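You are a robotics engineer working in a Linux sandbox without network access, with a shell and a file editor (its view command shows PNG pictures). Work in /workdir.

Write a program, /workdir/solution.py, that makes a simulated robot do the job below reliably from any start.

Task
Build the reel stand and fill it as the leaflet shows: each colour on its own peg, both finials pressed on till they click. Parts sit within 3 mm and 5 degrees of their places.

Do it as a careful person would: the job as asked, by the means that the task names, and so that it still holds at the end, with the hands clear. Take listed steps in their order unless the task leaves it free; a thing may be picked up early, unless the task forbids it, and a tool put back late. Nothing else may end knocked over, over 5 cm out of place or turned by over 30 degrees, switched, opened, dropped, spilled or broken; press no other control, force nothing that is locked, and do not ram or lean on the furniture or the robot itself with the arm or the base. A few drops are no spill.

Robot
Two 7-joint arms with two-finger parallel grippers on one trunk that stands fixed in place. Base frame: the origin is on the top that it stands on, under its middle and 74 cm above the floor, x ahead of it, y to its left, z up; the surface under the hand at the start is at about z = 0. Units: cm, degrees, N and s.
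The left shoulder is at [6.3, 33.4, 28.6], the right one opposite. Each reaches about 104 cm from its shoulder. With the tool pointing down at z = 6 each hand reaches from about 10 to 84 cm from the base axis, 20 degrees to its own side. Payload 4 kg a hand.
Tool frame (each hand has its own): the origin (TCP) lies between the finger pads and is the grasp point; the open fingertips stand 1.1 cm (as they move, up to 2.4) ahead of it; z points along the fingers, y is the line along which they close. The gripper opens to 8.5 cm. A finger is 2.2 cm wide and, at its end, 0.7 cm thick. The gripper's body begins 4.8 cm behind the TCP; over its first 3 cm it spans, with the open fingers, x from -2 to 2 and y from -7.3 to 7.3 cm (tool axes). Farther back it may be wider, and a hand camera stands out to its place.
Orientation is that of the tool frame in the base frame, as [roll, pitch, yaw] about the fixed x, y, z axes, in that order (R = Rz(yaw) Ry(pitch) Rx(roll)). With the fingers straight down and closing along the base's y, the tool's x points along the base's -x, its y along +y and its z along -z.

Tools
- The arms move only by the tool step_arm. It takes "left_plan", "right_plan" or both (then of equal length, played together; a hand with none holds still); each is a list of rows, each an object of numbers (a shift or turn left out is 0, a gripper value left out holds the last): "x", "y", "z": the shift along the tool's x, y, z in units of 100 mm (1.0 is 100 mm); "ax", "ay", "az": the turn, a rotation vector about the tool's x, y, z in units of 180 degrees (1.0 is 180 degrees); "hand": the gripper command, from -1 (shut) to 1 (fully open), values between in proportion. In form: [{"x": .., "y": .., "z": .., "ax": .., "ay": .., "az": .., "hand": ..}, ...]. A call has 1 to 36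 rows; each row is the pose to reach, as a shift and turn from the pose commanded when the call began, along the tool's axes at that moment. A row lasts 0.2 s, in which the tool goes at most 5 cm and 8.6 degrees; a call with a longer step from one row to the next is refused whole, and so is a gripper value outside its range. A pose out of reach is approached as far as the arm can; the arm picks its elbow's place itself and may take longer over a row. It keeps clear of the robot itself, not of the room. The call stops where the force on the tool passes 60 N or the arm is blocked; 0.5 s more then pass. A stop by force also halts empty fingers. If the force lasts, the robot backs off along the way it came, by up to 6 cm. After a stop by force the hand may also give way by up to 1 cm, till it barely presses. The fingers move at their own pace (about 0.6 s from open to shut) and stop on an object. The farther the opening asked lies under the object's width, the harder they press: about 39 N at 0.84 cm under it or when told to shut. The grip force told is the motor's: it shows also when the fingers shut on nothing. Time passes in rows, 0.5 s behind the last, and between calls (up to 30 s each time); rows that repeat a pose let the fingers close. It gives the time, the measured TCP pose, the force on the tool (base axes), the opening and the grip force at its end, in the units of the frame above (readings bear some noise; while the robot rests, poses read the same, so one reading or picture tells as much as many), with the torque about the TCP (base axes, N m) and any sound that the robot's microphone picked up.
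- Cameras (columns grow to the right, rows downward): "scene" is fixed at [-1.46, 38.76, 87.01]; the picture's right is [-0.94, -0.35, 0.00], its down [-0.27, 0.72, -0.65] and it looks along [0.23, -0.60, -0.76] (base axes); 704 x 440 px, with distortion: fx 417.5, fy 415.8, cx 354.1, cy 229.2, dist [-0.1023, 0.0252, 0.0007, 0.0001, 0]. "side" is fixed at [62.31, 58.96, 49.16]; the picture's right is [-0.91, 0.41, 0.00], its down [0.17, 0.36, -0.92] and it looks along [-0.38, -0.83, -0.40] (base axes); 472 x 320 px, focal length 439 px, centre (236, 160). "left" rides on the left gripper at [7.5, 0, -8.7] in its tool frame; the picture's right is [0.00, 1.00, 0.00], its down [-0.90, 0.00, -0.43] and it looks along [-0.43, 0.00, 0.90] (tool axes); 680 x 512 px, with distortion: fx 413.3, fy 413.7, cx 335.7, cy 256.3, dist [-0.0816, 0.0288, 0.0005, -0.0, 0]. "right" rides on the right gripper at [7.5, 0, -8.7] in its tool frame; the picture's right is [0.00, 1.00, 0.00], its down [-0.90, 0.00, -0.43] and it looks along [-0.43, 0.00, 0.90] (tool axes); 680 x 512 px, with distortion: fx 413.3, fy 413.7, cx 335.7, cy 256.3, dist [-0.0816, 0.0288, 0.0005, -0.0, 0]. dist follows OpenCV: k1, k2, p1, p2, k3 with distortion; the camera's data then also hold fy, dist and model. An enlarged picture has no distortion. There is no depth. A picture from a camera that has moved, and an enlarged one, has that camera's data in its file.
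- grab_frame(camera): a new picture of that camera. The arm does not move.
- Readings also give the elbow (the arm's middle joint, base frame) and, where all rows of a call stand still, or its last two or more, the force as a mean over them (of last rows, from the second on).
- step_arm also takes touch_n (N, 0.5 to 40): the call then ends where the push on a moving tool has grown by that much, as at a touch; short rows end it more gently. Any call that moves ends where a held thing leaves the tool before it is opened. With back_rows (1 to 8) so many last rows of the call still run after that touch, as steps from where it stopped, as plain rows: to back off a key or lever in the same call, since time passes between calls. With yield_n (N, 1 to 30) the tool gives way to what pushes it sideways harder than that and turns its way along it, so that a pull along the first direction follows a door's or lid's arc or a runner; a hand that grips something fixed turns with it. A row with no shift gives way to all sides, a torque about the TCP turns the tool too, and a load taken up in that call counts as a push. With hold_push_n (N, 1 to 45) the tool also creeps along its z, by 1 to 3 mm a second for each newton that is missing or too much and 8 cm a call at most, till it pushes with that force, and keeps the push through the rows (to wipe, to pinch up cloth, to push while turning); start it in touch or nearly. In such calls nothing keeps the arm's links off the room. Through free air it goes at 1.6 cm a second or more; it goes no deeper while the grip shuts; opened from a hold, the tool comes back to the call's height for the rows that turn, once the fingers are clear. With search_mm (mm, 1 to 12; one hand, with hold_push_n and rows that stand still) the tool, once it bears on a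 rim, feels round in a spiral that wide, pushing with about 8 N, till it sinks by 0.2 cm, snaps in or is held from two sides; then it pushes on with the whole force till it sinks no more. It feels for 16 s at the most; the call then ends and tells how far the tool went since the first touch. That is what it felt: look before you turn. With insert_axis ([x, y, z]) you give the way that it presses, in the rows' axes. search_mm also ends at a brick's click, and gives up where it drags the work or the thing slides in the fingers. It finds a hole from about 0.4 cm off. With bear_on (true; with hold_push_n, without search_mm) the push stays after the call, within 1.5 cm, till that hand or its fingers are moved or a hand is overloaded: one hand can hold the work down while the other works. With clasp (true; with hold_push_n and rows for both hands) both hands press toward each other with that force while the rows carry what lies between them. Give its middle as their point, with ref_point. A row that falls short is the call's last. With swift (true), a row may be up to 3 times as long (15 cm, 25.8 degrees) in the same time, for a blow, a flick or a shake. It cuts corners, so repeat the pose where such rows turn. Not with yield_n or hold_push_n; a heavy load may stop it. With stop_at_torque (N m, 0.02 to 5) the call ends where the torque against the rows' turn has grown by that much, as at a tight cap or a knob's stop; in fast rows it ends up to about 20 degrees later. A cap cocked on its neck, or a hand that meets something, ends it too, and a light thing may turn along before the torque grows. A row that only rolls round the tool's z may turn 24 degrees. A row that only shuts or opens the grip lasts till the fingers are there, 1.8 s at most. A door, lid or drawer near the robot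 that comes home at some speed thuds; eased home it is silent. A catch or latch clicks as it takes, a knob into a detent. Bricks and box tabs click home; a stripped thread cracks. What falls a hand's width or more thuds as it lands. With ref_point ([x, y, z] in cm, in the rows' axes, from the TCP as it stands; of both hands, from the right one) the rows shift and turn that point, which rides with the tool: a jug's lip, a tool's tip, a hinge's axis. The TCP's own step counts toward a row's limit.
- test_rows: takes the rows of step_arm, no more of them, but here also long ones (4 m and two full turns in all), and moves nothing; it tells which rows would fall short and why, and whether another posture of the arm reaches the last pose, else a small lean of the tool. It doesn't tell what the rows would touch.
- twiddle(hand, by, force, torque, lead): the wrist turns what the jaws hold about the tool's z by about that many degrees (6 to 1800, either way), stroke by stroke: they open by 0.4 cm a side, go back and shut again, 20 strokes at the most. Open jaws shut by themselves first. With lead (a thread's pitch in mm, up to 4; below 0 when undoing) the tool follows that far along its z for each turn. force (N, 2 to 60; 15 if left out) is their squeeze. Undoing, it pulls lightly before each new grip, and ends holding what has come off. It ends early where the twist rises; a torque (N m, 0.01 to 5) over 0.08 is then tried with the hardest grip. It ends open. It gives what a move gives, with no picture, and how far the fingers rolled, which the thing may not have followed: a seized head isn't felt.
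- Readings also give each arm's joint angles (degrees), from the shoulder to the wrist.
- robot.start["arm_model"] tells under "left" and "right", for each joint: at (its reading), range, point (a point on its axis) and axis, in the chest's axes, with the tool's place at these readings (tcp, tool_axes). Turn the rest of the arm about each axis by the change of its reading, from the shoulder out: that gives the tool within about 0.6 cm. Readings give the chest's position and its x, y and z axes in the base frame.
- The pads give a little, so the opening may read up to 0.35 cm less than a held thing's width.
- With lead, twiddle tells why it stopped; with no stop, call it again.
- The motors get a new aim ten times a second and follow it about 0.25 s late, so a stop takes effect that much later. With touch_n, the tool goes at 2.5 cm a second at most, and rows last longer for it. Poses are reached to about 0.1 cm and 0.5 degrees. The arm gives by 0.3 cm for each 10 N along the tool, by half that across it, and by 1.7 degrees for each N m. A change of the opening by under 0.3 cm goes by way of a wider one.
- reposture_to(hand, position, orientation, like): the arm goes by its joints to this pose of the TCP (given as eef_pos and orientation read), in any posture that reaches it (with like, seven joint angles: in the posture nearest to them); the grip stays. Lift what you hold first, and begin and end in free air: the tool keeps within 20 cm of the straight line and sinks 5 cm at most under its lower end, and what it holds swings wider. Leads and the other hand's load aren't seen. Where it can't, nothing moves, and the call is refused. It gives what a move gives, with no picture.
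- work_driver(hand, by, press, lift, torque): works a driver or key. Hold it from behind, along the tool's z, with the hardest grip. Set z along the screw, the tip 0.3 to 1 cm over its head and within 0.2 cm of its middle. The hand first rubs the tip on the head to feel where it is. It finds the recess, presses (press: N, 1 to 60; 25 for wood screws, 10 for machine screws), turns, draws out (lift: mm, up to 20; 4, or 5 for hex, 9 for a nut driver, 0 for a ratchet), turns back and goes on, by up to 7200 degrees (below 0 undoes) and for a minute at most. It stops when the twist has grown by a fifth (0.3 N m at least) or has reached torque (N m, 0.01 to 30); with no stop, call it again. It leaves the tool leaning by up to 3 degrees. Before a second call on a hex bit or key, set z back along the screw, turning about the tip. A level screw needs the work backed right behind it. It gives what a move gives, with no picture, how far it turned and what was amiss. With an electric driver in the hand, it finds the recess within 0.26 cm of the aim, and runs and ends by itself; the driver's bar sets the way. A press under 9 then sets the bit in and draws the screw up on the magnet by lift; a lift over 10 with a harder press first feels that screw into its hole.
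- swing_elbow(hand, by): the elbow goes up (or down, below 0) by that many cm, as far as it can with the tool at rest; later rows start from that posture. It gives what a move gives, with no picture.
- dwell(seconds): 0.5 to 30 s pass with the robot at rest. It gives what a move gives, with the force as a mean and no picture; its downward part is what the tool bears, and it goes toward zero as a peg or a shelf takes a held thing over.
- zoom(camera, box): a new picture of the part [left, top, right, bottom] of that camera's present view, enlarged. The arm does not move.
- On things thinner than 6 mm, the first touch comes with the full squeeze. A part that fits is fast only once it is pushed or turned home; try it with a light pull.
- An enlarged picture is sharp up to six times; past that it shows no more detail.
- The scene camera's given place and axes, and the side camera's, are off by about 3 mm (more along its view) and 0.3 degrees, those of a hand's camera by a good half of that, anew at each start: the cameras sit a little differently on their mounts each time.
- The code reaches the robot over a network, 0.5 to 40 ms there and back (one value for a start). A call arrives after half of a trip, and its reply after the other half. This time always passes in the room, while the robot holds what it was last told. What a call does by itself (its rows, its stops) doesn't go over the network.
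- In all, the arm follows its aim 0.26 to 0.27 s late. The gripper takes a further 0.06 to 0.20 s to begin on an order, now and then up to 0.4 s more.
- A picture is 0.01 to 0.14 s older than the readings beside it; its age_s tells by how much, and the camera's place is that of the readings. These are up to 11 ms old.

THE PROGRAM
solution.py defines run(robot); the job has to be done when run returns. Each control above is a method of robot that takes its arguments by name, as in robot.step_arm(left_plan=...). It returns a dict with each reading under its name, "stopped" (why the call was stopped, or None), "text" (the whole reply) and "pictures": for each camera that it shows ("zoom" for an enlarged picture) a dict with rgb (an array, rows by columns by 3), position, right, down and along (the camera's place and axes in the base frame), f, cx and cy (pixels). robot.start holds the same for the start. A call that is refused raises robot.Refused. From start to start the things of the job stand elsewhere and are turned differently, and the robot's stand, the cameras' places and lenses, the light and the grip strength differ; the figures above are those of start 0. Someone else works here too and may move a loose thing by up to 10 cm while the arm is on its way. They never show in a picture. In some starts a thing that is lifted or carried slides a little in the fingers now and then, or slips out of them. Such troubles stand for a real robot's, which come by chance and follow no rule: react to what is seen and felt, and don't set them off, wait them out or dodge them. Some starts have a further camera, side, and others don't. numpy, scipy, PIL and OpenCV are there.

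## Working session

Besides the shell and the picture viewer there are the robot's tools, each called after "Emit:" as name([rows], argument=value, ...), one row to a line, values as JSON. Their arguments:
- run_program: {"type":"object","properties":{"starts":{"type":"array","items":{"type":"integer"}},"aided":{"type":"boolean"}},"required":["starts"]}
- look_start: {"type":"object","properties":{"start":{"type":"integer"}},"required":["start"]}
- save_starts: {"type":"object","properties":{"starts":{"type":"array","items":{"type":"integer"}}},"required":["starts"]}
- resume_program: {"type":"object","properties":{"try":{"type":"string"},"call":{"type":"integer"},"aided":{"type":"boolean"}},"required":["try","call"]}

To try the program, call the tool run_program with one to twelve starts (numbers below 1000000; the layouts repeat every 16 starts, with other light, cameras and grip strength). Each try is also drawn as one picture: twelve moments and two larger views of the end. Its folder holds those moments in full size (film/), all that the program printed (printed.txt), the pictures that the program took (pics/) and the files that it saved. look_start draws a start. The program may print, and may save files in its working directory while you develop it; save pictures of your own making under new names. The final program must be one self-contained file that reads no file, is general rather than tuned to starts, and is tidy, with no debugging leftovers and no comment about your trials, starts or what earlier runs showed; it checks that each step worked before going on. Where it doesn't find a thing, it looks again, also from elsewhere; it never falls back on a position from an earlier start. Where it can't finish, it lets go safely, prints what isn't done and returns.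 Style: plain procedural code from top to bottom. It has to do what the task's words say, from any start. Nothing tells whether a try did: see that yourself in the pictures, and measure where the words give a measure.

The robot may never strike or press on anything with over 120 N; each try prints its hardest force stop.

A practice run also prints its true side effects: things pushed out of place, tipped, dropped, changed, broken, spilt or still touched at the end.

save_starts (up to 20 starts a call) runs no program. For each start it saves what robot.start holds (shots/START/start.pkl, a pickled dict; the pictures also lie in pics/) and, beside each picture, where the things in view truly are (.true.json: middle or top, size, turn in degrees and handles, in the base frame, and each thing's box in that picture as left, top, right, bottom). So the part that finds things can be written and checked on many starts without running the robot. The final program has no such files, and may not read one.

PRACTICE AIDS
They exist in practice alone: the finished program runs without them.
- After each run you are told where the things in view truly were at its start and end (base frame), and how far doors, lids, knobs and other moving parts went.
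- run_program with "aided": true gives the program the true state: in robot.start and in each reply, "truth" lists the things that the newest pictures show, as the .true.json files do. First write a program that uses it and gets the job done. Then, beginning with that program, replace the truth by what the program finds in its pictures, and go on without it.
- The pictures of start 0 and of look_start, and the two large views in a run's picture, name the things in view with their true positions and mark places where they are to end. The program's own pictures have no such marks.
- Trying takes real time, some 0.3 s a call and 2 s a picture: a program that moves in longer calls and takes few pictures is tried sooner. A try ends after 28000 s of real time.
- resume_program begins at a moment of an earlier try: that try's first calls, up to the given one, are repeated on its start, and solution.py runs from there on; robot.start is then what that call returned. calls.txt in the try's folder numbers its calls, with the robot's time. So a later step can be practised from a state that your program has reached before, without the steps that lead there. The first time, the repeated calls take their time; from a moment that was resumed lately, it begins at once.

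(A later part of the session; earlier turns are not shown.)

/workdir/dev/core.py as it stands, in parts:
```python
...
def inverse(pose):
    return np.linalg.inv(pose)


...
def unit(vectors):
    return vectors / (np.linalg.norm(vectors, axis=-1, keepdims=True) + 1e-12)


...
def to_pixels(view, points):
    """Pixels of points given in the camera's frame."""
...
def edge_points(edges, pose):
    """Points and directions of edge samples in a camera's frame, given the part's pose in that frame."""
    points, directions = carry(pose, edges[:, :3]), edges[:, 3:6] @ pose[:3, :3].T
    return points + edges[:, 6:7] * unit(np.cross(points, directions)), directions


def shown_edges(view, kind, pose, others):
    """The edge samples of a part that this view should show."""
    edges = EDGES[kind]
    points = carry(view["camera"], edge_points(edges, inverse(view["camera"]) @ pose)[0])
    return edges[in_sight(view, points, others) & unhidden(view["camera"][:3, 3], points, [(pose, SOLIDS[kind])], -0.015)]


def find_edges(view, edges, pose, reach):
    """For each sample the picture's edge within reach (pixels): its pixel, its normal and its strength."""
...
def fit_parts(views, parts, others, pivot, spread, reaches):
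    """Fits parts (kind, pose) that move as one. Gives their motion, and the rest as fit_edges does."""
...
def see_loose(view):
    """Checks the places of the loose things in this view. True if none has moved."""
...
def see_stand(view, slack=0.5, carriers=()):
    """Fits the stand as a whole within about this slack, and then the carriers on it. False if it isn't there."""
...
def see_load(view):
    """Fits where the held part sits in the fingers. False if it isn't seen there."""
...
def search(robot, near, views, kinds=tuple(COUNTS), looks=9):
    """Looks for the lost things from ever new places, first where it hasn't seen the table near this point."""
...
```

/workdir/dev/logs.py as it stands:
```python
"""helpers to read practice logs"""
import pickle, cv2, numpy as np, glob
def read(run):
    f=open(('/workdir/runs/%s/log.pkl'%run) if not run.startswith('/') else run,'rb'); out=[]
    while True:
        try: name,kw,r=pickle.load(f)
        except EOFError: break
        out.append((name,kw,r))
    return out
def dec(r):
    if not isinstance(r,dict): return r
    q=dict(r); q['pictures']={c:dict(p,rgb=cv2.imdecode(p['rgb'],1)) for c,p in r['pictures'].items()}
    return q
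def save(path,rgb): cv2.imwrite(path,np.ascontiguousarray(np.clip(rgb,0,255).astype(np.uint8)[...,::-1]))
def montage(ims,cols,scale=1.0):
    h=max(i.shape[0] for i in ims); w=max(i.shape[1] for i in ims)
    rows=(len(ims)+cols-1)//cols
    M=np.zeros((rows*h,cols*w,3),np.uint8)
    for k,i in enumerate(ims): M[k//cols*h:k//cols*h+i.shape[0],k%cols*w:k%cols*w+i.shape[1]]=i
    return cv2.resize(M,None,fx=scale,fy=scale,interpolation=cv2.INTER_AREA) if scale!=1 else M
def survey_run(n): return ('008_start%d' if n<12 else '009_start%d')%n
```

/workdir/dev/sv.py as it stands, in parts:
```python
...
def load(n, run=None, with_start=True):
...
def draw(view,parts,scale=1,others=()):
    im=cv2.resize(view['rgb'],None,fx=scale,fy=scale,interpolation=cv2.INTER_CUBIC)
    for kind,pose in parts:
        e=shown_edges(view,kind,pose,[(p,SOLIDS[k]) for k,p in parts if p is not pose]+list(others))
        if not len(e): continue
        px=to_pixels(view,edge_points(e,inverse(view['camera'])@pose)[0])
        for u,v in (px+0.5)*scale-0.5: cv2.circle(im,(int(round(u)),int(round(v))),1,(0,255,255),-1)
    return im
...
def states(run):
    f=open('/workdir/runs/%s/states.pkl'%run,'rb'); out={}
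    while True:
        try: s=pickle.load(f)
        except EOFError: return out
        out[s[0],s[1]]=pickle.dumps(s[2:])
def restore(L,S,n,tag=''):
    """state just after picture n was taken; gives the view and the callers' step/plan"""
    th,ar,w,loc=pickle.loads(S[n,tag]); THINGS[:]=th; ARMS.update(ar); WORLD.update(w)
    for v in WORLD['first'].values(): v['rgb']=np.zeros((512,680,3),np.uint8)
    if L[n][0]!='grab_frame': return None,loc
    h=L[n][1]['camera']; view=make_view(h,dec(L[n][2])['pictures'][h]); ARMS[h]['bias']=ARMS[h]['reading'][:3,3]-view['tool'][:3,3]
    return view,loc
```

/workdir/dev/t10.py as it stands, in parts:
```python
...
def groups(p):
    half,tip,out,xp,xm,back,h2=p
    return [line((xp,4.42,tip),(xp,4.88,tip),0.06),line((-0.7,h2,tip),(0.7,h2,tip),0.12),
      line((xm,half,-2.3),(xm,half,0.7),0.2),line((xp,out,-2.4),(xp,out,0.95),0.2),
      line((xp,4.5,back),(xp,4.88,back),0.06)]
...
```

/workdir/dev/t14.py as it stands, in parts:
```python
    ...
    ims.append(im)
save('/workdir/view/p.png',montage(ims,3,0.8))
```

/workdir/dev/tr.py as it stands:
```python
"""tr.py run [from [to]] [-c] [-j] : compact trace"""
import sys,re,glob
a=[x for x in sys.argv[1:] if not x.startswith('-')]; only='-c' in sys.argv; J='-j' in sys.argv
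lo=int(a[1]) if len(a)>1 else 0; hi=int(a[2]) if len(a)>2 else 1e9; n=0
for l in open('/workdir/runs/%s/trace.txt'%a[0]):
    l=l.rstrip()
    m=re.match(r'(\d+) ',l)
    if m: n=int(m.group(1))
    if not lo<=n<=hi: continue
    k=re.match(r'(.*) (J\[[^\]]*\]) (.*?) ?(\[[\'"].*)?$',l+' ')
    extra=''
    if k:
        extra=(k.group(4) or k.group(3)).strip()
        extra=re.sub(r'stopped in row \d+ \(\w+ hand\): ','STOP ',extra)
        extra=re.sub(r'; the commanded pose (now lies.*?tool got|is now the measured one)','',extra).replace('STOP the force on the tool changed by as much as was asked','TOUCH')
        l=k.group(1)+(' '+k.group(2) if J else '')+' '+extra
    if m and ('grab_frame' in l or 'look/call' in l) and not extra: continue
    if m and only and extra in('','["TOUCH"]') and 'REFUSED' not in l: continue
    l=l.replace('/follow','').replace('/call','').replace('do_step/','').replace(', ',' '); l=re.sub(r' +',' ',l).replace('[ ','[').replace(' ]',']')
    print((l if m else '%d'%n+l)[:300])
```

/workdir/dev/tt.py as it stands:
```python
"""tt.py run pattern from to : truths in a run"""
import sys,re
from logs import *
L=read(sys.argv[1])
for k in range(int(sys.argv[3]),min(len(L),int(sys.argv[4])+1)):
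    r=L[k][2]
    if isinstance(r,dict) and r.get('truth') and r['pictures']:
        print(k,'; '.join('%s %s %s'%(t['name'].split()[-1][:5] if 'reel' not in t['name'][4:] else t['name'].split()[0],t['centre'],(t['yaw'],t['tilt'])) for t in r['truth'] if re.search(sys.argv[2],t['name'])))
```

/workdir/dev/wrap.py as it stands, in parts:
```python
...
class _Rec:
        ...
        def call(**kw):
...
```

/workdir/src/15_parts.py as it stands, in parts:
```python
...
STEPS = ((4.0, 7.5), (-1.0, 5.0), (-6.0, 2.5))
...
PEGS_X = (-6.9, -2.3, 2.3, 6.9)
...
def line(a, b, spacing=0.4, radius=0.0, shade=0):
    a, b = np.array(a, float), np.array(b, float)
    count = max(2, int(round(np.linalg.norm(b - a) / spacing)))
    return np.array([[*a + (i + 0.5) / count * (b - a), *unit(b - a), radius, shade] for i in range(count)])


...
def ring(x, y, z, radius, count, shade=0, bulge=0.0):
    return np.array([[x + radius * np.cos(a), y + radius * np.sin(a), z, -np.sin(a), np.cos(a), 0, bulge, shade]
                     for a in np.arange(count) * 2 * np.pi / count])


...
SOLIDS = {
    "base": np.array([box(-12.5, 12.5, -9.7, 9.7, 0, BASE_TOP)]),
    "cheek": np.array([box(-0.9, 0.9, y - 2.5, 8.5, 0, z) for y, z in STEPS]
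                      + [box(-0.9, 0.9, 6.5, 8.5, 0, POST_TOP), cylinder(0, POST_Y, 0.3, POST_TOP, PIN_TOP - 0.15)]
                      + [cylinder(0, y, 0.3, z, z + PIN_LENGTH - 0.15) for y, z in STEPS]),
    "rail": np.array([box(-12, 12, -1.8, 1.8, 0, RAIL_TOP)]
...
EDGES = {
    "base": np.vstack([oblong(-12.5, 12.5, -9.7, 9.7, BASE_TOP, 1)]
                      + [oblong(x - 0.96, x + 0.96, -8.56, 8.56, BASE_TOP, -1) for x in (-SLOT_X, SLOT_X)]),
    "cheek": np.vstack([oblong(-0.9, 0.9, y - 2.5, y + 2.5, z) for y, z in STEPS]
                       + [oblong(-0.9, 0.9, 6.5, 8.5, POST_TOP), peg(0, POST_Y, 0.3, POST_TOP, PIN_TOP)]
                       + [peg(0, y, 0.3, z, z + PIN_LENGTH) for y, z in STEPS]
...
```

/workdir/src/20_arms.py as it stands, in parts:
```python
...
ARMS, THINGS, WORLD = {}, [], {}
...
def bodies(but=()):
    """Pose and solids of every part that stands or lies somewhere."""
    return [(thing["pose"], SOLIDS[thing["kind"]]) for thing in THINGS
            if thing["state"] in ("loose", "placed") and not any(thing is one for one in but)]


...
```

```bash
cd /workdir && cat > dev/st.py <<'E'
"""st.py run... : one line per STEP"""
import sys,re
for run in sys.argv[1:]:
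    print('==',run); n=0; cur=''
    for l in open('/workdir/runs/%s/trace.txt'%run):
        m=re.match(r'(\d+) ',l)
        if m: n=int(m.group(1))
        w=l.split()
        if l.startswith('   # STEP'):
            if cur: print(cur)
            m=re.match(r"   # STEP (\w+) (\w+) (\w+) \('\w+', (\d+)\) (.*)",l); cur='%d %s %s %s%s%s:'%(n,m.group(1),m.group(2)[:2],m.group(3)[0],m.group(4),'' if l.strip().endswith('None') else ' via')
        elif l.startswith('   # left'): cur+=' (%s %s%s)'%(w[2],w[3],' click' if w[4]=='True' else '')
        elif l.startswith('   # seated'):
            m=re.search(r'\] ([\d.]+) \[.*\] ([\d.]+) (\d+)',l); cur+=' S%s/%s/%s'%m.groups()
        elif 'no way' in l: cur+=' noway'
        elif 'REFUSED' in l: cur+=' REFUSED@%d'%n
        elif 'left the tool' in l: cur+=' SLIP@%d'%n
        elif 'feel_for' in l: cur+=' feel'
        elif 'stopped' in l and 'as much as was asked' not in l: cur+=' STOP@%d'%n
        elif 'take/glide' in l and 'as was asked' in l: cur+=' taketouch@%d'%n
        elif l.startswith('   # load') and (int(w[-1])>0): cur+=' L%s/%s'%(w[-3],w[-1])
        elif l.startswith('   # stand') and float(w[-2])<0.6: cur+=' st%s/%s@%d'%(w[-2],w[-1],n)
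        elif 'look_over/look' in l and 'grab' in l: cur+=' o'
        if 'heard' in l and 'snap' not in l: cur+=' '+re.search(r'heard: (\w+)',l).group(1)
    print(cur)
E
python3 dev/st.py 013_start0 013_start2 013_start4 013_start7 013_start10 013_start13 | cut -c1-250
```

```text
== 013_start0
 o o o o o o o o o
57 left ch r9: (0.01 0.08) S0.20/0.91/254
88 right ch r1: (0.08 0.14) S0.22/0.88/319
121 bottom ra r2: (1.52 1.57) (0.07 0.13) S0.12/0.92/260
163 middle ra r2: (0.10 0.16) S0.04/0.95/257
189 top ra r0: (0.09 0.15) S0.08/0.90/280
215 red re r1: L0.77/1 (0.01 0.02) S0.16/0.89/96
250 orange re r0: SLIP@260 o
265 orange re r0: L0.75/3 (0.07 0.14) S0.10/0.82/139
293 yellow re r0: L0.82/2 (0.12 0.17) S0.15/0.80/128
325 green re r0: (0.11 0.20) S0.06/0.85/137
352 teal re r5: L0.48/29 (0.66 0.81) L0.59/19 (0.57 0.75) L0.81/2 (0.29 0.83) L0.88/3 L0.49/29 (0.67 0.78) (0.67 0.77) L0.84/3 (0.03 0.04) L0.48/29 (0.67 0.78) L0.70/17 (1.00 1.13) (1.00 1.12) L0.94/3
451 teal re l1: (-0.09 -0.03) S0.26/0.92/96
482 blue re r3: (-0.20 -0.18) S0.35/0.94/96
518 purple re r1: st0.59/1214@537 (-0.19 -0.16) S0.35/0.93/96
546 pink re r8: SLIP@558 o o o o
== 013_start2
 STOP@1 o STOP@9 o STOP@14 o STOP@19 o STOP@24 o o STOP@43 o o noway noway noway noway noway noway noway noway noway o noway noway noway noway noway noway noway noway noway o noway o
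87 left ch r0: (0.13 0.18) S0.11/0.71/287
119 right ch r0: (0.07 0.12) S0.16/0.75/289
147 bottom ra r0: SLIP@157 o
166 bottom ra l2: (0.11 0.12) S0.05/0.92/256
193 middle ra l2: (0.07 0.10) S0.06/0.94/252
221 top ra r0: L0.74/4 (0.01 0.12) S0.13/0.67/277
253 red re r0: o
263 red re l0: o o o o
297 red re l0: o
307 red re l0: o o o o o
346 red re l0: o
355 red re l0:
358 red re l1: o o o o o
392 red re l3: noway noway
== 013_start4
 o o o o o o o o o
50 left ch r5: (0.08 0.10) S0.22/0.85/290
79 right ch r22: o
93 right ch r22: (-0.10 0.61) (0.25 0.75) (-0.06 0.48) (-0.31 -0.01) S0.37/0.95/146
186 bottom ra r0: SLIP@196 o o o o
227 bottom ra r0: (0.06 0.20) S0.27/0.84/276 o o o o
288 middle ra l3: (-0.00 0.06) S0.20/0.82/253 o o o o
== 013_start7
 o o o o o o o o o
65 left ch r8: o
77 left ch r4: o
91 left ch r4: L0.76/3 L0.78/1 (0.28 0.62) L0.83/2 (0.06 0.94) (0.30 0.66) L0.76/3 (-0.24 0.23) S0.10/0.76/321
145 right ch r5: (0.41 0.44) (0.35 0.47) (0.21 0.47) (0.20 0.47) (0.32 0.44) (0.22 0.42) (0.06 0.44) (0.32 0.38) S0.53/0.85/288
236 bottom ra r0: (0.30 2.48) (0.83 0.84) (0.14 0.91) (0.31 2.50) st0.54/150@300 (0.19 2.42) st0.50/149@314 L0.80/1 (0.25 2.50)
331 bottom ra r0: (1.54 1.67) (0.11 0.17) S0.08/0.87/281
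373 middle ra r5: (0.02 0.07) S0.02/0.90/238
399 top ra l2:
418 top ra l2:
422 top ra l2: (-0.02 0.09) S0.02/0.87/255
450 red re r2: (-0.09 -0.02) S0.19/0.77/135
481 orange re r5: (-0.10 -0.03) S0.21/0.77/137
507 yellow re r1: L0.67/11 L0.70/8 L0.68/10 (-0.16 -0.09) S0.23/0.80/96
533 green re r1: (-0.11 -0.05) S0.17/0.86/112
559 teal re r5: (-0.10 -0.02) st0.59/1477@587 S0.21/0.83/137
587 blue re r1: L0.70/8 st0.55/1177@603 L0.69/10 st0.55/1058@607 L0.67/12 (-0.21 -0.15) st0.58/1580@616 S0.29/0.92/96
616 purple re r2: L0.77/1 st0.46/1235@631
641 purple re r2: st0.46/1234@654
664 purple re r2: st0.47/1242@677
687 purple re r2: L0.82/2 st0.46/1233@700
710 purple re r2: L0.76/2 st0.47/1234@723
733 purple re r2: L0.81/2 st0.48/1234@746
756 purple re r2: L0.77/2 st0.45/1226@769
779 purple re r2: L0.77/1 st0.46/1236@792
== 013_start10
 o o o o o o o o o
48 left ch r0: (0.11 0.15) S0.31/0.86/291
81 right ch r0: (0.08 0.14) S0.19/0.80/289
109 bottom ra l0: (0.19 0.27) S0.05/0.91/281
140 middle ra l2: (0.04 0.12) S0.07/0.94/260
== 013_start13
 o o o o o o o o o
56 left ch r0: (0.30 0.32) S0.10/0.85/321
88 right ch r0: (-0.14 0.37) S0.20/0.90/287
117 bottom ra r0: (-0.01 0.19) S0.05/0.86/281
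144 middle ra r0: (0.09 0.26) S0.03/0.89/280
170 top ra l2:
180 top ra l5:
184 top ra l5: (0.03 0.10) S0.03/0.92/234
210 red re l0: (0.01 0.07) S0.22/0.93/129
236 orange re l2: (0.03 0.09) S0.17/0.90/135
262 yellow re l0: (-0.02 0.06) S0.26/0.88/112
288 green re l5: (0.05 0.06) S0.11/0.82/135
314 teal re l3: L0.77/2 (-0.18 -0.16) S0.32/0.97/96
341 blue re l0: (-0.07 0.01) S0.31/0.96/112
367 purple re l3: SLIP@377 thud o
387 purple re r0: (-0.10 -0.03) S0.18/0.91/128
414 pink re r0: o
429 pink re r0: L0.77/2 (-0.13 -0.05) S0.20/0.86/114
459 white re r1: L0.53/25 L0.50/29 L0.48/29 (0.35 0.54) L0.46/29 (0.31 0.50) L0.46/29 (0.26 0.45) L0.53/26 L0.59/20 L0.56/28 (-0.60 -0.26) S0.33/0.56/96
506 grey re r5: (-0.11 -0.01) S0.08/0.79/141
532 brown re r0: (-0.09 -0.04) S0.19/0.91/112
562 black re r5: st0.58/831@582 (-0.12 -0.04) st0.58/1371@591 S0.17/0.78/137
591 top ba r0: st0.55/1506@608 (-0.43 0.28) S0.22/0.90/122
617 left fi r0: st0.59/1693@630 st0.56/1509@634 (1.09 1.24) feel L0.98/2 (-0.03 0.01 click) S0.31/0.86/50
647 right fi r0: (0.15 0.21 click) S0.14/0.77/62
```

```bash
cd /workdir/dev && cat > ov.py <<'E'
"""ov.py scale cols run:call... : pictures with the known state drawn on (state of the next snapshot if call ends with +)"""
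import sys
from sv import *
ims=[]; C={}
for a in sys.argv[3:]:
    if ':' in a: run,a=a.split(':')
    if run not in C: C[run]=read(run),states(run)
    L,S=C[run]; n=int(a.rstrip('+-'))
    while (n,'') not in S: n+=1
    v,loc=restore(L,S,n); h=v['hand']
    if a.endswith('+'):
        if ARMS[h]['holds'] is not None: see_load(v); see_stand(v)
        else: see_loose(v)
    parts=[(t['kind'],t['pose']) for t in THINGS if t['state'] in('loose','placed')]
    if ARMS[h]['holds'] is not None: parts.append((ARMS[h]['holds']['kind'],v['tool']@ARMS[h]['holds']['in_hand']))
    im=draw(v,[] if a.endswith('-') else parts,float(sys.argv[1])); cv2.putText(im,'%s %d'%(run[4:],n),(5,22),0,0.7,(255,255,0),2); ims.append(im)
save('/workdir/view/p.png',montage(ims,int(sys.argv[2])))
E
sed -i 's/cv2.circle(im,(int(round(u)),int(round(v))),1,(0,255,255),-1)/cv2.circle(im,(int(round(u)),int(round(v))),int(scale>1.6),(0,255,255),-1)/' sv.py
python3 ov.py 1.25 2 013_start7:631 013_start0:367+ 013_start13:474+ 013_start7:75; cd ..; python3 dev/tr.py 013_start7 450 640 -c | grep -E "stand|carrier" | cut -c1-110 | tail -24
```

```text
  # load [-0.   -0.01 -0.09] [ 0.08  0.07 -0.1 ] [0.01 0.02 0.15] 0.96 114 0
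  # stand [ 0.01 -0.03  0.03] 0.17 [0.   0.   0.   0.02] 0.64 774
  # load [-0.05 -0.01 -0.02] [ 0.09 -0.89  0.05] [0.03 0.03 0.22] 0.50 109 29
  # stand [0.01 0.02 0.03] 0.05 [0.   0.   0.01 0.02] 0.82 553
494 # carrier [-0. -0.01] -0.00 0.90 158
498 # stand [0. 0.03 0.] 0.05 [0. 0. 0. 0.02] 0.79 573
498 # carrier [-0. -0.01] 0.01 0.89 163
507 # stand [-0. 0.02 0.05] -0.04 [0. 0. 0.01 0.02] 0.61 777
520 # stand [0.03 -0.05 -0.04] 0.01 [0. 0. 0.01 0.01] 0.73 989
520 # carrier [-0. 0.] -0.02 0.88 102
524 # stand [0.02 0.01 0.01] -0.02 [0. 0. 0.01 0.01] 0.76 914
524 # carrier [-0.01 0.01] 0.10 0.85 80
533 # stand [-0.04 0.01 -0.05] -0.08 [0. 0. 0.01 0.01] 0.71 1340
546 # stand [-0.05 0.02 0.] -0.31 [0. 0. 0.01 0.02] 0.64 812
546 # carrier [0.04 0.] 0.27 0.87 56
550 # stand [-0. 0. 0.02] 0.08 [0. 0. 0.01 0.02] 0.60 734
559 # stand [0.02 -0.01 -0.04] 0.25 [0. 0. 0.01 0.02] 0.64 1149
574 # stand [0.02 -0.01 0.07] 0.13 [0. 0. 0. 0.01] 0.64 1100
574 # carrier [-0.01 -0.] 0.17 0.93 257
578 # stand [0.01 0.02 -0.01] -0.10 [0. 0. 0. 0.01] 0.68 893
578 # carrier [-0.01 -0.01] 0.08 0.87 235
587 # stand [-0.01 0. 0.05] -0.07 [0. 0. 0. 0.01] 0.59 1477
603 # stand [-0.05 -0.01 -0.02] -0.03 [0. 0. 0. 0.01] 0.55 1177
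603 # carrier [0.05 0.02] 0.04 0.84 86
607 # stand [-0.01 0.02 0.] 0.02 [0. 0. 0. 0.01] 0.55 1058
607 # carrier [0.02 -0.] -0.12 0.82 68
616 # stand [0.02 -0.03 0.01] -0.08 [0. 0. 0.01 0.01] 0.58 1580
631 # stand [-0.05 0.01 -0.04] 0.26 [0. 0. 0. 0.02] 0.46 1235
```

View /workdir/view/p.png

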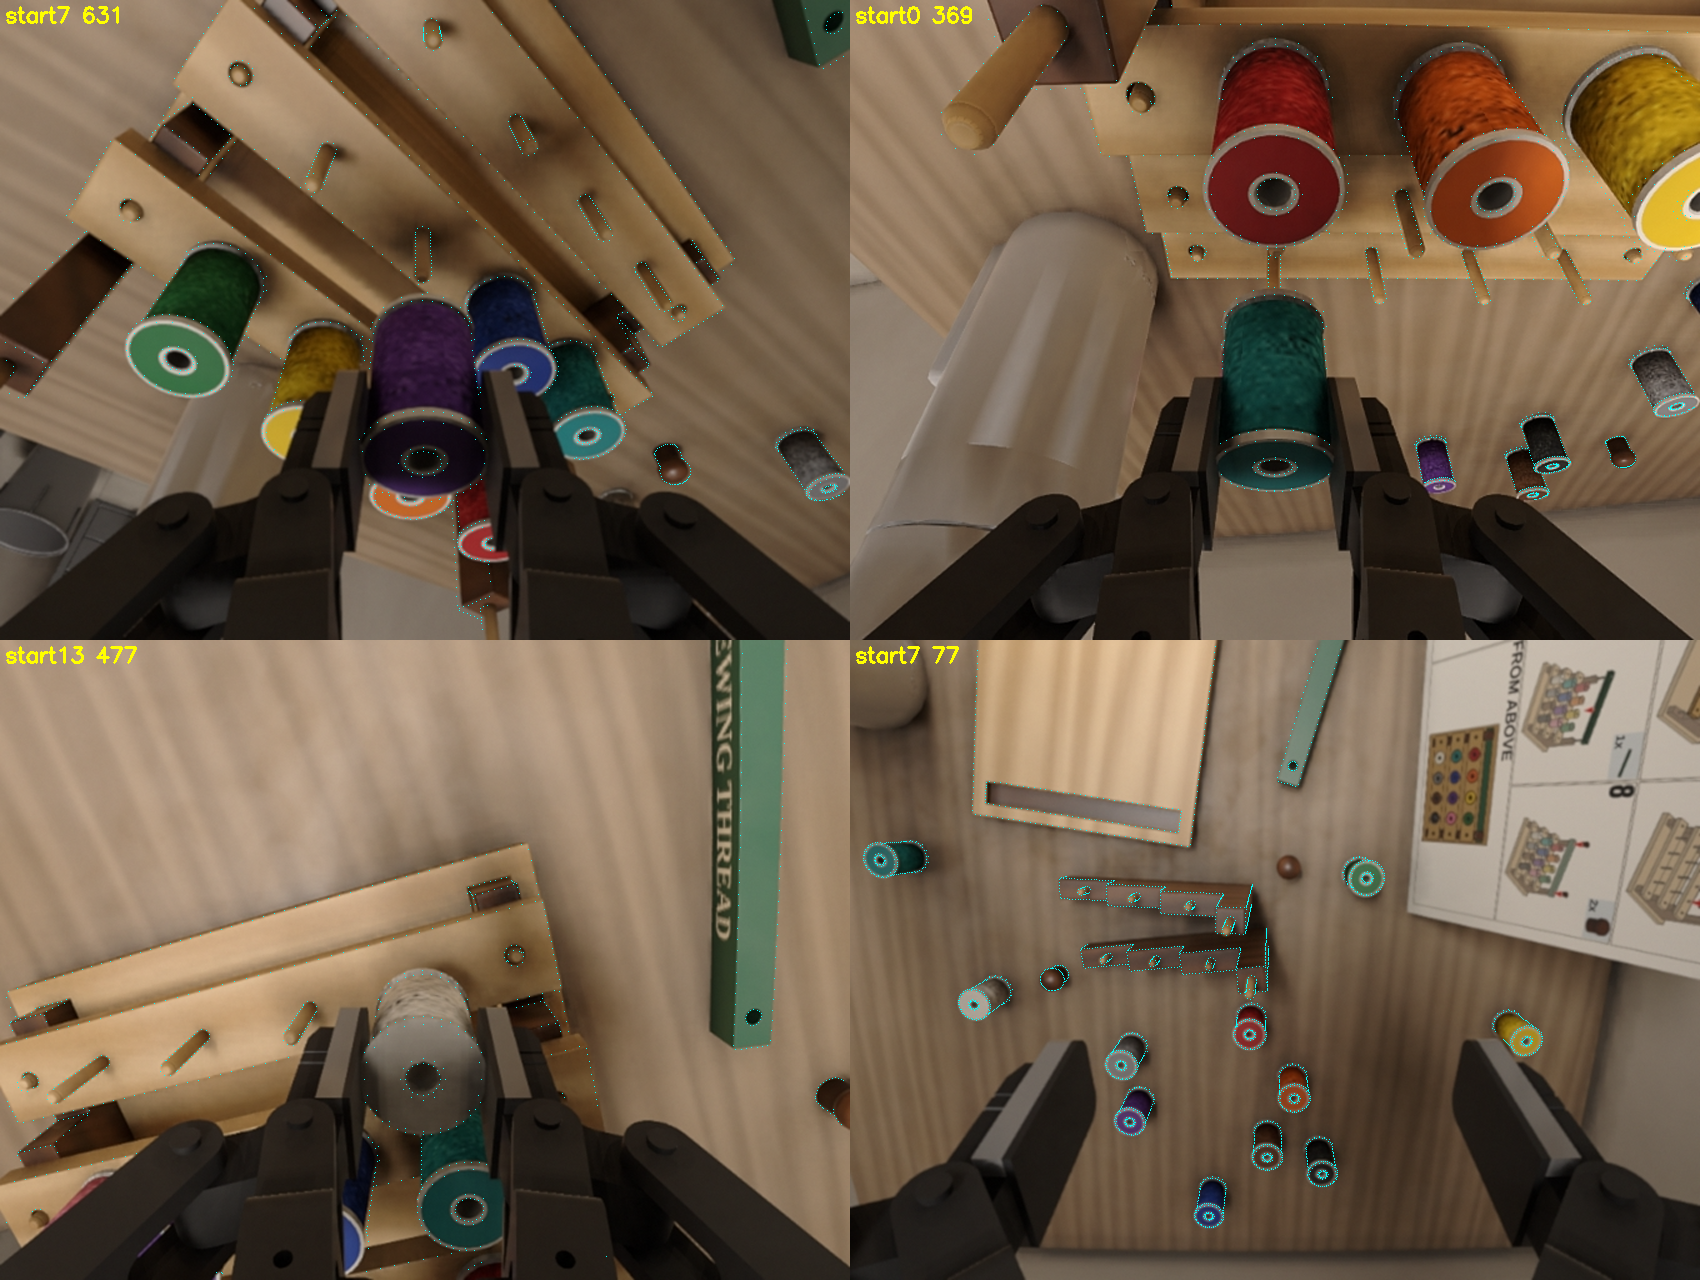

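```bash
cd /workdir/dev && python3 tr.py 013_start0 372 384 | cut -c1-150; python3 tr.py 013_start7 100 165 | grep -v set_open| cut -c1-150; python3 tt.py 013_start7 cheek 100 236 | cut -c1-100 | head -12; python3 ov.py 1.25 2 013_start0:377+ 013_start7:115+ 013_start7:170+ 013_start4:116+
```

```text
373 # load [-0.13 -0. 0.12] [0.06 -0.6 -0.07] [0.03 0.03 0.23] 0.92 97 0
373 # stand [0.02 0.01 0.05] -0.02 [0. 0. 0. 0.02] 0.73 637
373 # carrier [0. 0.01] -0.03 0.90 67
374 t609 lower_home/settle r p[20.04 -24.39 15.25] F[1.4 -0.8 0.3] w2.73 g39 
375 t610 lower_home/settle r p[19.99 -24.47 14.94] F[-0.3 -0.3 0.5] w2.73 g39 
376 t614 glide r p[20.1 -24.46 11.99] F[0.5 0.8 0.3] w2.73 g38 ["TOUCH"]
378 # load [-0.4 -0.15 -0.58] [0.04 3.06 -0.02] [0.12 0.12 2.] 0.48 0 29
378 # left 0.66 0.81 False
379 t616 glide r p[20.08 -24.46 11.99] F[-1.1 0.5 1.0] w2.73 g39 ["TOUCH"]
381 # load [-0.23 -0.04 0.17] [-0. -6.89 0.01] [0.08 0.08 0.85] 0.59 71 19
381 # left 0.57 0.75 False
382 t619 glide r p[19.98 -24.42 12.0] F[0.1 0.3 1.5] w2.73 g39 ["TOUCH"]
384 # load [-0.28 -0.01 0.16] [0. -7.66 0.] [0.09 0.08 1.97] 0.81 4 2
384 # left 0.29 0.83 False
100 t219 glide r p[31.17 -57.32 6.15] F[-0.8 0.0 0.9] w3.47 g0 
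101 t220 take/settle r p[31.17 -57.29 5.66] F[-0.6 0.4 -0.7] w3.47 g0 
103 t224 glide r p[31.18 -57.24 10.81] F[-0.3 -0.7 -1.0] w1.81 g40 
104 t232 travel r p[24.27 -44.54 22.33] F[0.2 -0.4 -1.5] w1.81 g40 
105 t233 travel r p[24.43 -44.54 15.65] F[0.3 -0.2 -1.8] w1.81 g40 
106 t234 travel/settle r p[24.33 -44.61 15.67] F[0.0 0.2 -1.6] w1.81 g40 
108 # load [-0.14 -0.04 0.12] [0.06 -0.7 0.04] [0.01 0.01 0.17] 0.83 157 0
108 # stand [0.02 0.03 -0.03] -0.09 [0.01 0.02 0.02 0.07] 0.94 88
108 # carrier [0. 0.] -0.00 0.94 88
109 t237 glide r p[24.34 -44.61 8.68] F[0.0 0.6 -0.9] w1.81 g40 
110 t238 insert/settle r p[24.38 -44.68 8.21] F[-0.7 0.0 -1.5] w1.81 g40 
112 # load [-0.13 0.03 -0.01] [-0.22 -2.55 -0.37] [0.01 0.01 0.27] 0.76 143 3
112 # stand [-0.03 -0.03 0.01] 0.01 [0.01 0.03 0.02 0.09] 0.97 40
113 t240 lower_home/settle r p[24.31 -44.68 7.93] F[-1.2 -1.1 -1.6] w1.81 g40 
114 t241 lower_home/settle r p[24.27 -44.7 7.41] F[-0.5 -0.5 0.4] w1.81 g39 
115 t242 lower_home/settle r p[23.92 -44.6 7.44] F[-0.4 -1.1 -0.2] w1.81 g40 
116 t243 lower_home/settle r p[24.1 -44.63 7.16] F[-0.1 0.0 -0.8] w1.81 g40 
117 t244 glide r p[24.15 -44.68 7.11] F[-0.1 -1.2 -0.4] w1.81 g40 ["TOUCH"]
119 # load [-0. -0.02 -0.04] [0.18 -0.93 0.] [0.01 0.01 0.22] 0.78 158 1
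119 # left 0.28 0.62 False
120 t247 glide r p[24.24 -44.66 7.12] F[0.4 -0.6 1.0] w1.81 g40 ["TOUCH"]
122 # load [-0.12 -0.06 -0.02] [0.5 -2.22 0.43] [0.01 0.01 0.28] 0.83 147 2
122 # left 0.06 0.94 False
123 t251 glide r p[24.04 -44.62 15.91] F[-0.4 0.8 -1.4] w1.81 g40 
124 t252 travel r p[23.8 -44.53 15.47] F[-0.7 0.1 -1.9] w1.81 g40 
125 t253 travel/settle r p[24.0 -44.61 15.64] F[-0.1 -0.7 -2.1] w1.81 g40 
127 # load [0.08 0.06 0.01] [-0.44 1.63 -0.41] [0.01 0.01 0.29] 0.80 144 0
127 # stand [-0. 0.16 -0.06] -0.25 [0.06 0.05 0.06 0.09] 0.95 60
127 # carrier [0. -0.] 0.00 0.95 60
128 t257 glide r p[24.11 -44.52 8.69] F[-0.9 0.8 -1.5] w1.81 g40 
129 t258 insert/settle r p[24.04 -44.5 8.11] F[-0.9 -1.3 -0.2] w1.81 g40 
131 # load [0.07 0.02 -0.] [-0.2 1.02 -0.09] [0.01 0.01 0.25] 0.79 161 0
131 # stand [-0.09 -0.04 0.01] -0.04 [0.01 0.03 0.02 0.1] 0.94 36
132 t259 lower_home/settle r p[23.99 -44.54 7.83] F[-0.3 -0.8 -1.6] w1.81 g40 
133 t260 lower_home/settle r p[24.09 -44.63 7.45] F[0.3 -0.3 2.1] w1.81 g39 
134 t261 lower_home/settle r p[23.84 -44.53 7.49] F[1.5 -1.6 2.7] w1.81 g40 
135 t262 lower_home/settle r p[23.87 -44.57 7.14] F[-0.7 -0.4 1.5] w1.81 g40 
136 t263 glide r p[23.91 -44.54 7.06] F[0.3 -0.1 1.7] w1.81 g40 ["TOUCH"]
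138 # load [-0.03 -0.02 -0.02] [0.17 -0.83 0.05] [0.01 0.01 0.21] 0.80 162 0
138 # left 0.30 0.66 False
139 t266 glide r p[24.04 -44.55 6.69] F[-0.6 -1.3 0.0] w1.81 g40 ["TOUCH"]
141 # load [-0.31 0.01 0.23] [0.14 -0.8 -0.14] [0.01 0.02 0.27] 0.76 146 3
141 # left -0.24 0.23 False
143 t271 glide r p[23.87 -44.57 15.8] F[-0.6 0.4 -0.2] w3.39 g0 
145 # stand [0.02 0.07 -0.01] -0.20 [0. 0.01 0.01 0.02] 0.76 427
145 # seated left cheek [-0.02 0.01 -0.01] [-0.11 -0.62 0.] 0.10 [0.01 0.19 0.] 0.76 321
145 # STEP right cheek right ('right' 5) [30.13 -52.05] None
146 t279 travel r p[32.16 -52.17 21.37] F[0.3 -0.3 -0.4] w4.19 g0 
147 t280 travel/settle r p[32.42 -52.16 21.21] F[0.3 -0.4 -0.4] w4.19 g0 
148 t281 travel/settle r p[32.43 -52.15 21.23] F[0.3 0.3 -0.7] w4.19 g0 
150 # doubtful reel [26.41 -67.84] 0.74 147
150 # doubtful reel [48.31 -50.6] 0.59 116
150 # doubtful reel [38.42 -64.7] 0.67 150
150 # doubtful reel [42.52 -71.22] 0.67 150
150 # doubtful reel [39.96 -77.77] 0.57 87
150 # doubtful reel [45.45 -79.78] 0.57 130
150 # found reel [26.42 -67.92 0.] 0.46
150 # found reel [42.57 -71.33 0.] 0.43
150 # found reel [38.45 -64.78 0.] 0.42
150 # found reel [48.47 -50.71 0.] 0.35
150 # found reel [45.52 -79.93 0.] 0.34
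150 # found reel [40. -77.92 0.] 0.29
151 t284 take r p[32.59 -52.16 21.22] F[-0.7 0.6 -0.6] w4.19 g0 
152 t290 glide r p[32.57 -52.2 8.0] F[0.2 0.1 -1.0] w4.19 g0 
153 t290 take/settle r p[32.46 -52.2 7.73] F[-0.7 -0.3 -0.8] w4.19 g0 
155 t294 glide r p[32.44 -52.17 12.91] F[0.1 0.1 -1.9] w1.82 g40 
156 t300 travel r p[25.13 -23.29 17.87] F[-0.1 -0.4 -1.3] w1.82 g40 
157 t302 travel/settle r p[25.0 -23.25 17.89] F[0.0 -0.8 -1.1] w1.82 g40 
158 t303 travel/settle r p[25.02 -23.26 17.85] F[-0.1 -0.4 -0.7] w1.82 g40 
159 t304 travel/settle r p[25.02 -23.27 17.85] F[0.1 -0.5 -1.0] w1.82 g40 
161 # load [-0.27 -0.06 0.06] [0.16 -1.86 -0.07] [0.01 0.01 0.17] 0.82 171 0
161 # stand [0.06 -0.09 0.07] 0.10 [0.01 0.02 0.02 0.06] 1.00 72
161 # carrier [0. -0.] 0.02 0.98 62
162 t308 glide r p[25.07 -23.44 10.87] F[-0.2 0.1 -1.4] w1.82 g40 
163 t309 insert/settle r p[25.08 -23.45 10.39] F[0.3 0.9 -1.1] w1.82 g40 
165 # load [0.02 -0. -0.03] [-0. 0.16 -0.] [0.01 0.01 0.17] 0.86 170 0
165 # stand [-0.01 0.02 0.] -0.01 [0.01 0.02 0.02 0.07] 0.93 53
165 # carrier [-0. -0.] -0.00 0.93 53
108 cheek [30.0, -52.0, 8.4] (-93.0, 0); cheek [24.1, -44.6, 18.4] (81.0, 0)
112 cheek [30.0, -52.0, 8.4] (-93.0, 0); cheek [24.1, -44.6, 10.9] (81.0, 1)
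119 cheek [30.0, -52.0, 8.4] (-93.0, 0); cheek [23.8, -44.5, 9.8] (80.0, 3)
122 cheek [30.0, -52.0, 8.4] (-93.0, 0); cheek [23.8, -44.6, 9.8] (80.0, 3)
127 cheek [30.0, -52.0, 8.4] (-93.0, 0); cheek [23.5, -44.5, 18.3] (81.0, 6)
131 cheek [30.0, -52.0, 8.4] (-93.0, 0); cheek [23.6, -44.4, 10.8] (80.0, 5)
138 cheek [30.0, -52.0, 8.4] (-93.0, 0); cheek [23.6, -44.5, 9.7] (80.0, 2)
141 cheek [30.0, -52.0, 8.4] (-93.0, 0); cheek [23.8, -44.5, 9.5] (80.0, 1)
145 cheek [30.0, -52.0, 8.4] (-93.0, 0); cheek [23.8, -44.4, 9.4] (80.0, 0)
150 cheek [30.0, -52.0, 8.4] (-93.0, 0); cheek [23.8, -44.4, 9.4] (80.0, 0)
161 cheek [27.4, -23.7, 18.4] (81.0, 0); cheek [23.8, -44.4, 9.4] (80.0, 0)
165 cheek [27.5, -23.8, 11.0] (81.0, 2); cheek [23.8, -44.4, 9.4] (80.0, 0)
  # load [-0.4  -0.15 -0.58] [ 0.04  3.06 -0.02] [0.12 0.12 2.  ] 0.48 0 29
  # stand [-0.    0.05  0.06] 0.06 [0.   0.   0.   0.04] 0.69 451
  # load [-0.   -0.02 -0.04] [ 0.18 -0.93  0.  ] [0.01 0.01 0.22] 0.78 158 1
  # stand [ 0.04  0.06 -0.  ] -0.05 [0.01 0.09 0.06 0.11] 0.95 33
  # load [ 0.01 -0.01 -0.01] [ 0.03  0.13 -0.04] [0.01 0.01 0.16] 0.85 170 0
  # stand [ 0.04 -0.02 -0.  ] 0.02 [0.01 0.07 0.06 0.08] 0.91 51
  # load [-0.05 -0.    0.08] [ 0.01 -0.46 -0.01] [0.01 0.02 0.23] 0.91 172 0
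  # stand [-0.01  0.01  0.  ] 0.01 [0.01 0.04 0.06 0.07] 0.94 54
```

View /workdir/view/p.png

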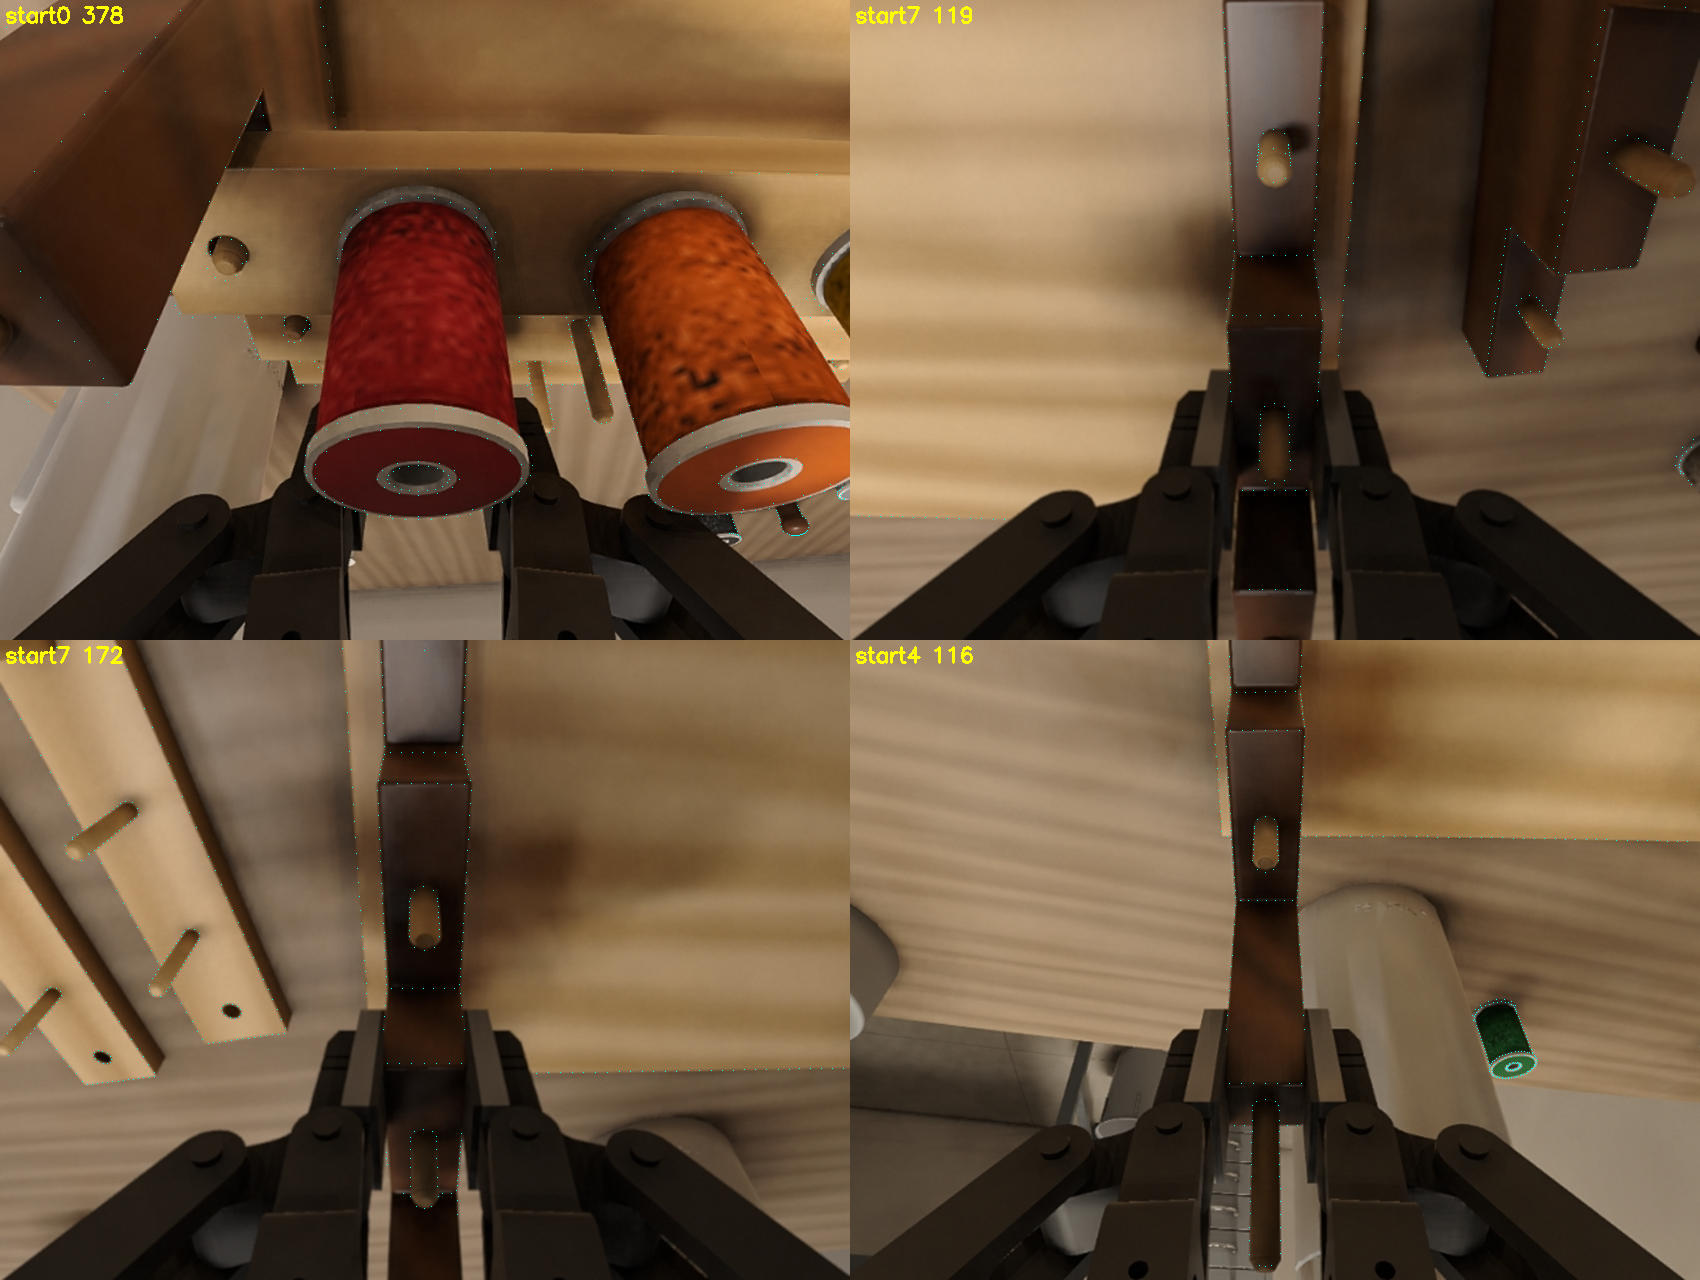

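```bash
cd /workdir/dev && cat > collect.py <<'E'
"""collects close views of standing parts -> /tmp/close.pkl"""
from sv import *
import sys
out=[]
for run in sys.argv[1:]:
    L,S=read(run),states(run)
    for (n,tag) in S:
        if tag: continue
        v,loc=restore(L,S,n)
        if 'step' not in loc or 'plan' not in loc or ARMS[v['hand']]['holds'] is not None or v['camera'][2,3]>36: continue
        if loc['step']['kind'] not in('cheek','rail','bar'): continue
        for t in THINGS:
            if t['kind']==loc['step']['kind'] and t['state'] in('loose','placed') and np.linalg.norm((t['pose']-v['tool'])[:2,3])<12:
                out.append((run,n,v,t['kind'],t['pose'],bodies([t])))
pickle.dump(out,open('/tmp/close.pkl','wb')); print(len(out))
E
python3 collect.py 013_start{0,2,4,7,10,13}; cat > t17.py <<'E'
from sv import *
D=pickle.load(open('/tmp/close.pkl','rb'))
def groups(kind):
    G={}
    if kind=='cheek':
        for i,(y,z) in enumerate(STEPS+((7.5,13.5),)):
            h=2.5 if i<3 else 1; top=z+1.7 if i<3 else 16.8
            G['front%d'%i]=line((-.7,y-h,z),(.7,y-h,z),.15); G['back%d'%i]=line((.7,y+h,z),(-.7,y+h,z),.15)
            G['side%d'%i]=np.vstack([line((.9,y-h,z),(.9,y+h,z)),line((-.9,y+h,z),(-.9,y-h,z))])
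            G['foot%d'%i]=ring(0,y,z,.3,16); G['tip%d'%i]=ring(0,y,top-.2,.1,16,0,.2)
    if kind=='rail':
        G['ends']=np.vstack([line((12,-1.6,1.2),(12,1.6,1.2)),line((-12,1.6,1.2),(-12,-1.6,1.2))]); G['sides']=np.vstack([line((-12,-1.8,1.2),(12,-1.8,1.2)),line((12,1.8,1.2),(-12,1.8,1.2))])
        G['foot']=np.vstack([ring(x,0,1.2,.275,16) for x in PEGS_X]); G['tip']=np.vstack([ring(x,0,4.2,.075,16,0,.2) for x in PEGS_X]); G['hole']=np.vstack([ring(x,0,1.2,.38,12,-1) for x in(-10.5,10.5)])
    return G
ims=[]
for kind in('cheek','rail'):
    R={}
    for run,n,v,k,p,oth in D:
        if k!=kind: continue
        m,d,sh,c=fit_parts([v],[(k,p)],oth,p,(.3,.3,.05,0,0,2),(.4,.2,.1,.05)); p=m@p
        if sh<.6: continue
        SOLIDS['g']=SOLIDS[k]
        for name,g in groups(k).items():
            EDGES['g']=g; e=shown_edges(v,'g',p,oth); P=inverse(v['camera'])@p
            if len(e):
                a,nn,s=find_edges(v,e,P,5.0); pt=edge_points(e,P)[0]; ok=s>.8
                if name[:3] in('foo','tip'):
                    ax=unit(to_pixels(v,pt+.1*P[:3,2])-to_pixels(v,pt)); ok&=np.abs((ax*nn).sum(1))>.8
                R.setdefault(name,[]).extend((((a-to_pixels(v,pt))*nn).sum(1)*np.linalg.norm(pt,axis=1)/413)[ok])
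        if (k=='cheek' and run[-2:] in('t7','t4') and p[2,3]>.5 and len(ims)<3) or (k=='rail' and len(ims)<5 and p[2,3]>1):
            im=draw(v,[(k,p)],2.5); im=(255*(im/255.)**.7).astype(np.uint8); ims.append(im[:1150,680:1000])
    for name,r in R.items(): print(kind,name,len(r),np.percentile(r,[25,50,75]) if r else '')
save('/workdir/view/p.png',montage(ims,5))
E
python3 t17.py
```

```text
103
cheek front0 292 [0.01 0.02 0.04]
cheek back0 294 [-0.09 -0.01  0.03]
cheek side0 799 [0.   0.01 0.03]
cheek foot0 93 [0.02 0.06 0.09]
cheek tip0 132 [0.01 0.03 0.04]
cheek front1 282 [-0.02 -0.    0.02]
cheek back1 286 [-0.02 -0.    0.01]
cheek side1 775 [0.01 0.02 0.04]
cheek foot1 93 [-0.01 -0.    0.03]
cheek tip1 171 [0.06 0.1  0.13]
cheek front3 221 [-0.01  0.    0.01]
cheek back3 104 [0.01 0.02 0.04]
cheek side3 235 [0.01 0.01 0.02]
cheek foot3 90 [0.02 0.04 0.07]
cheek tip3 78 [-0.07 -0.05 -0.02]
cheek front2 198 [-0.02 -0.01 -0.01]
cheek back2 247 [0.06 0.09 0.11]
cheek side2 600 [-0.    0.02  0.06]
cheek foot2 79 [-0.06  0.02  0.08]
cheek tip2 168 [0.03 0.08 0.17]
rail ends 560 [-0.01 -0.    0.  ]
rail sides 6165 [-0.    0.01  0.02]
rail foot 792 [0.01 0.03 0.05]
rail tip 814 [-0.    0.05  0.18]
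rail hole 763 [-0.    0.01  0.03]
```

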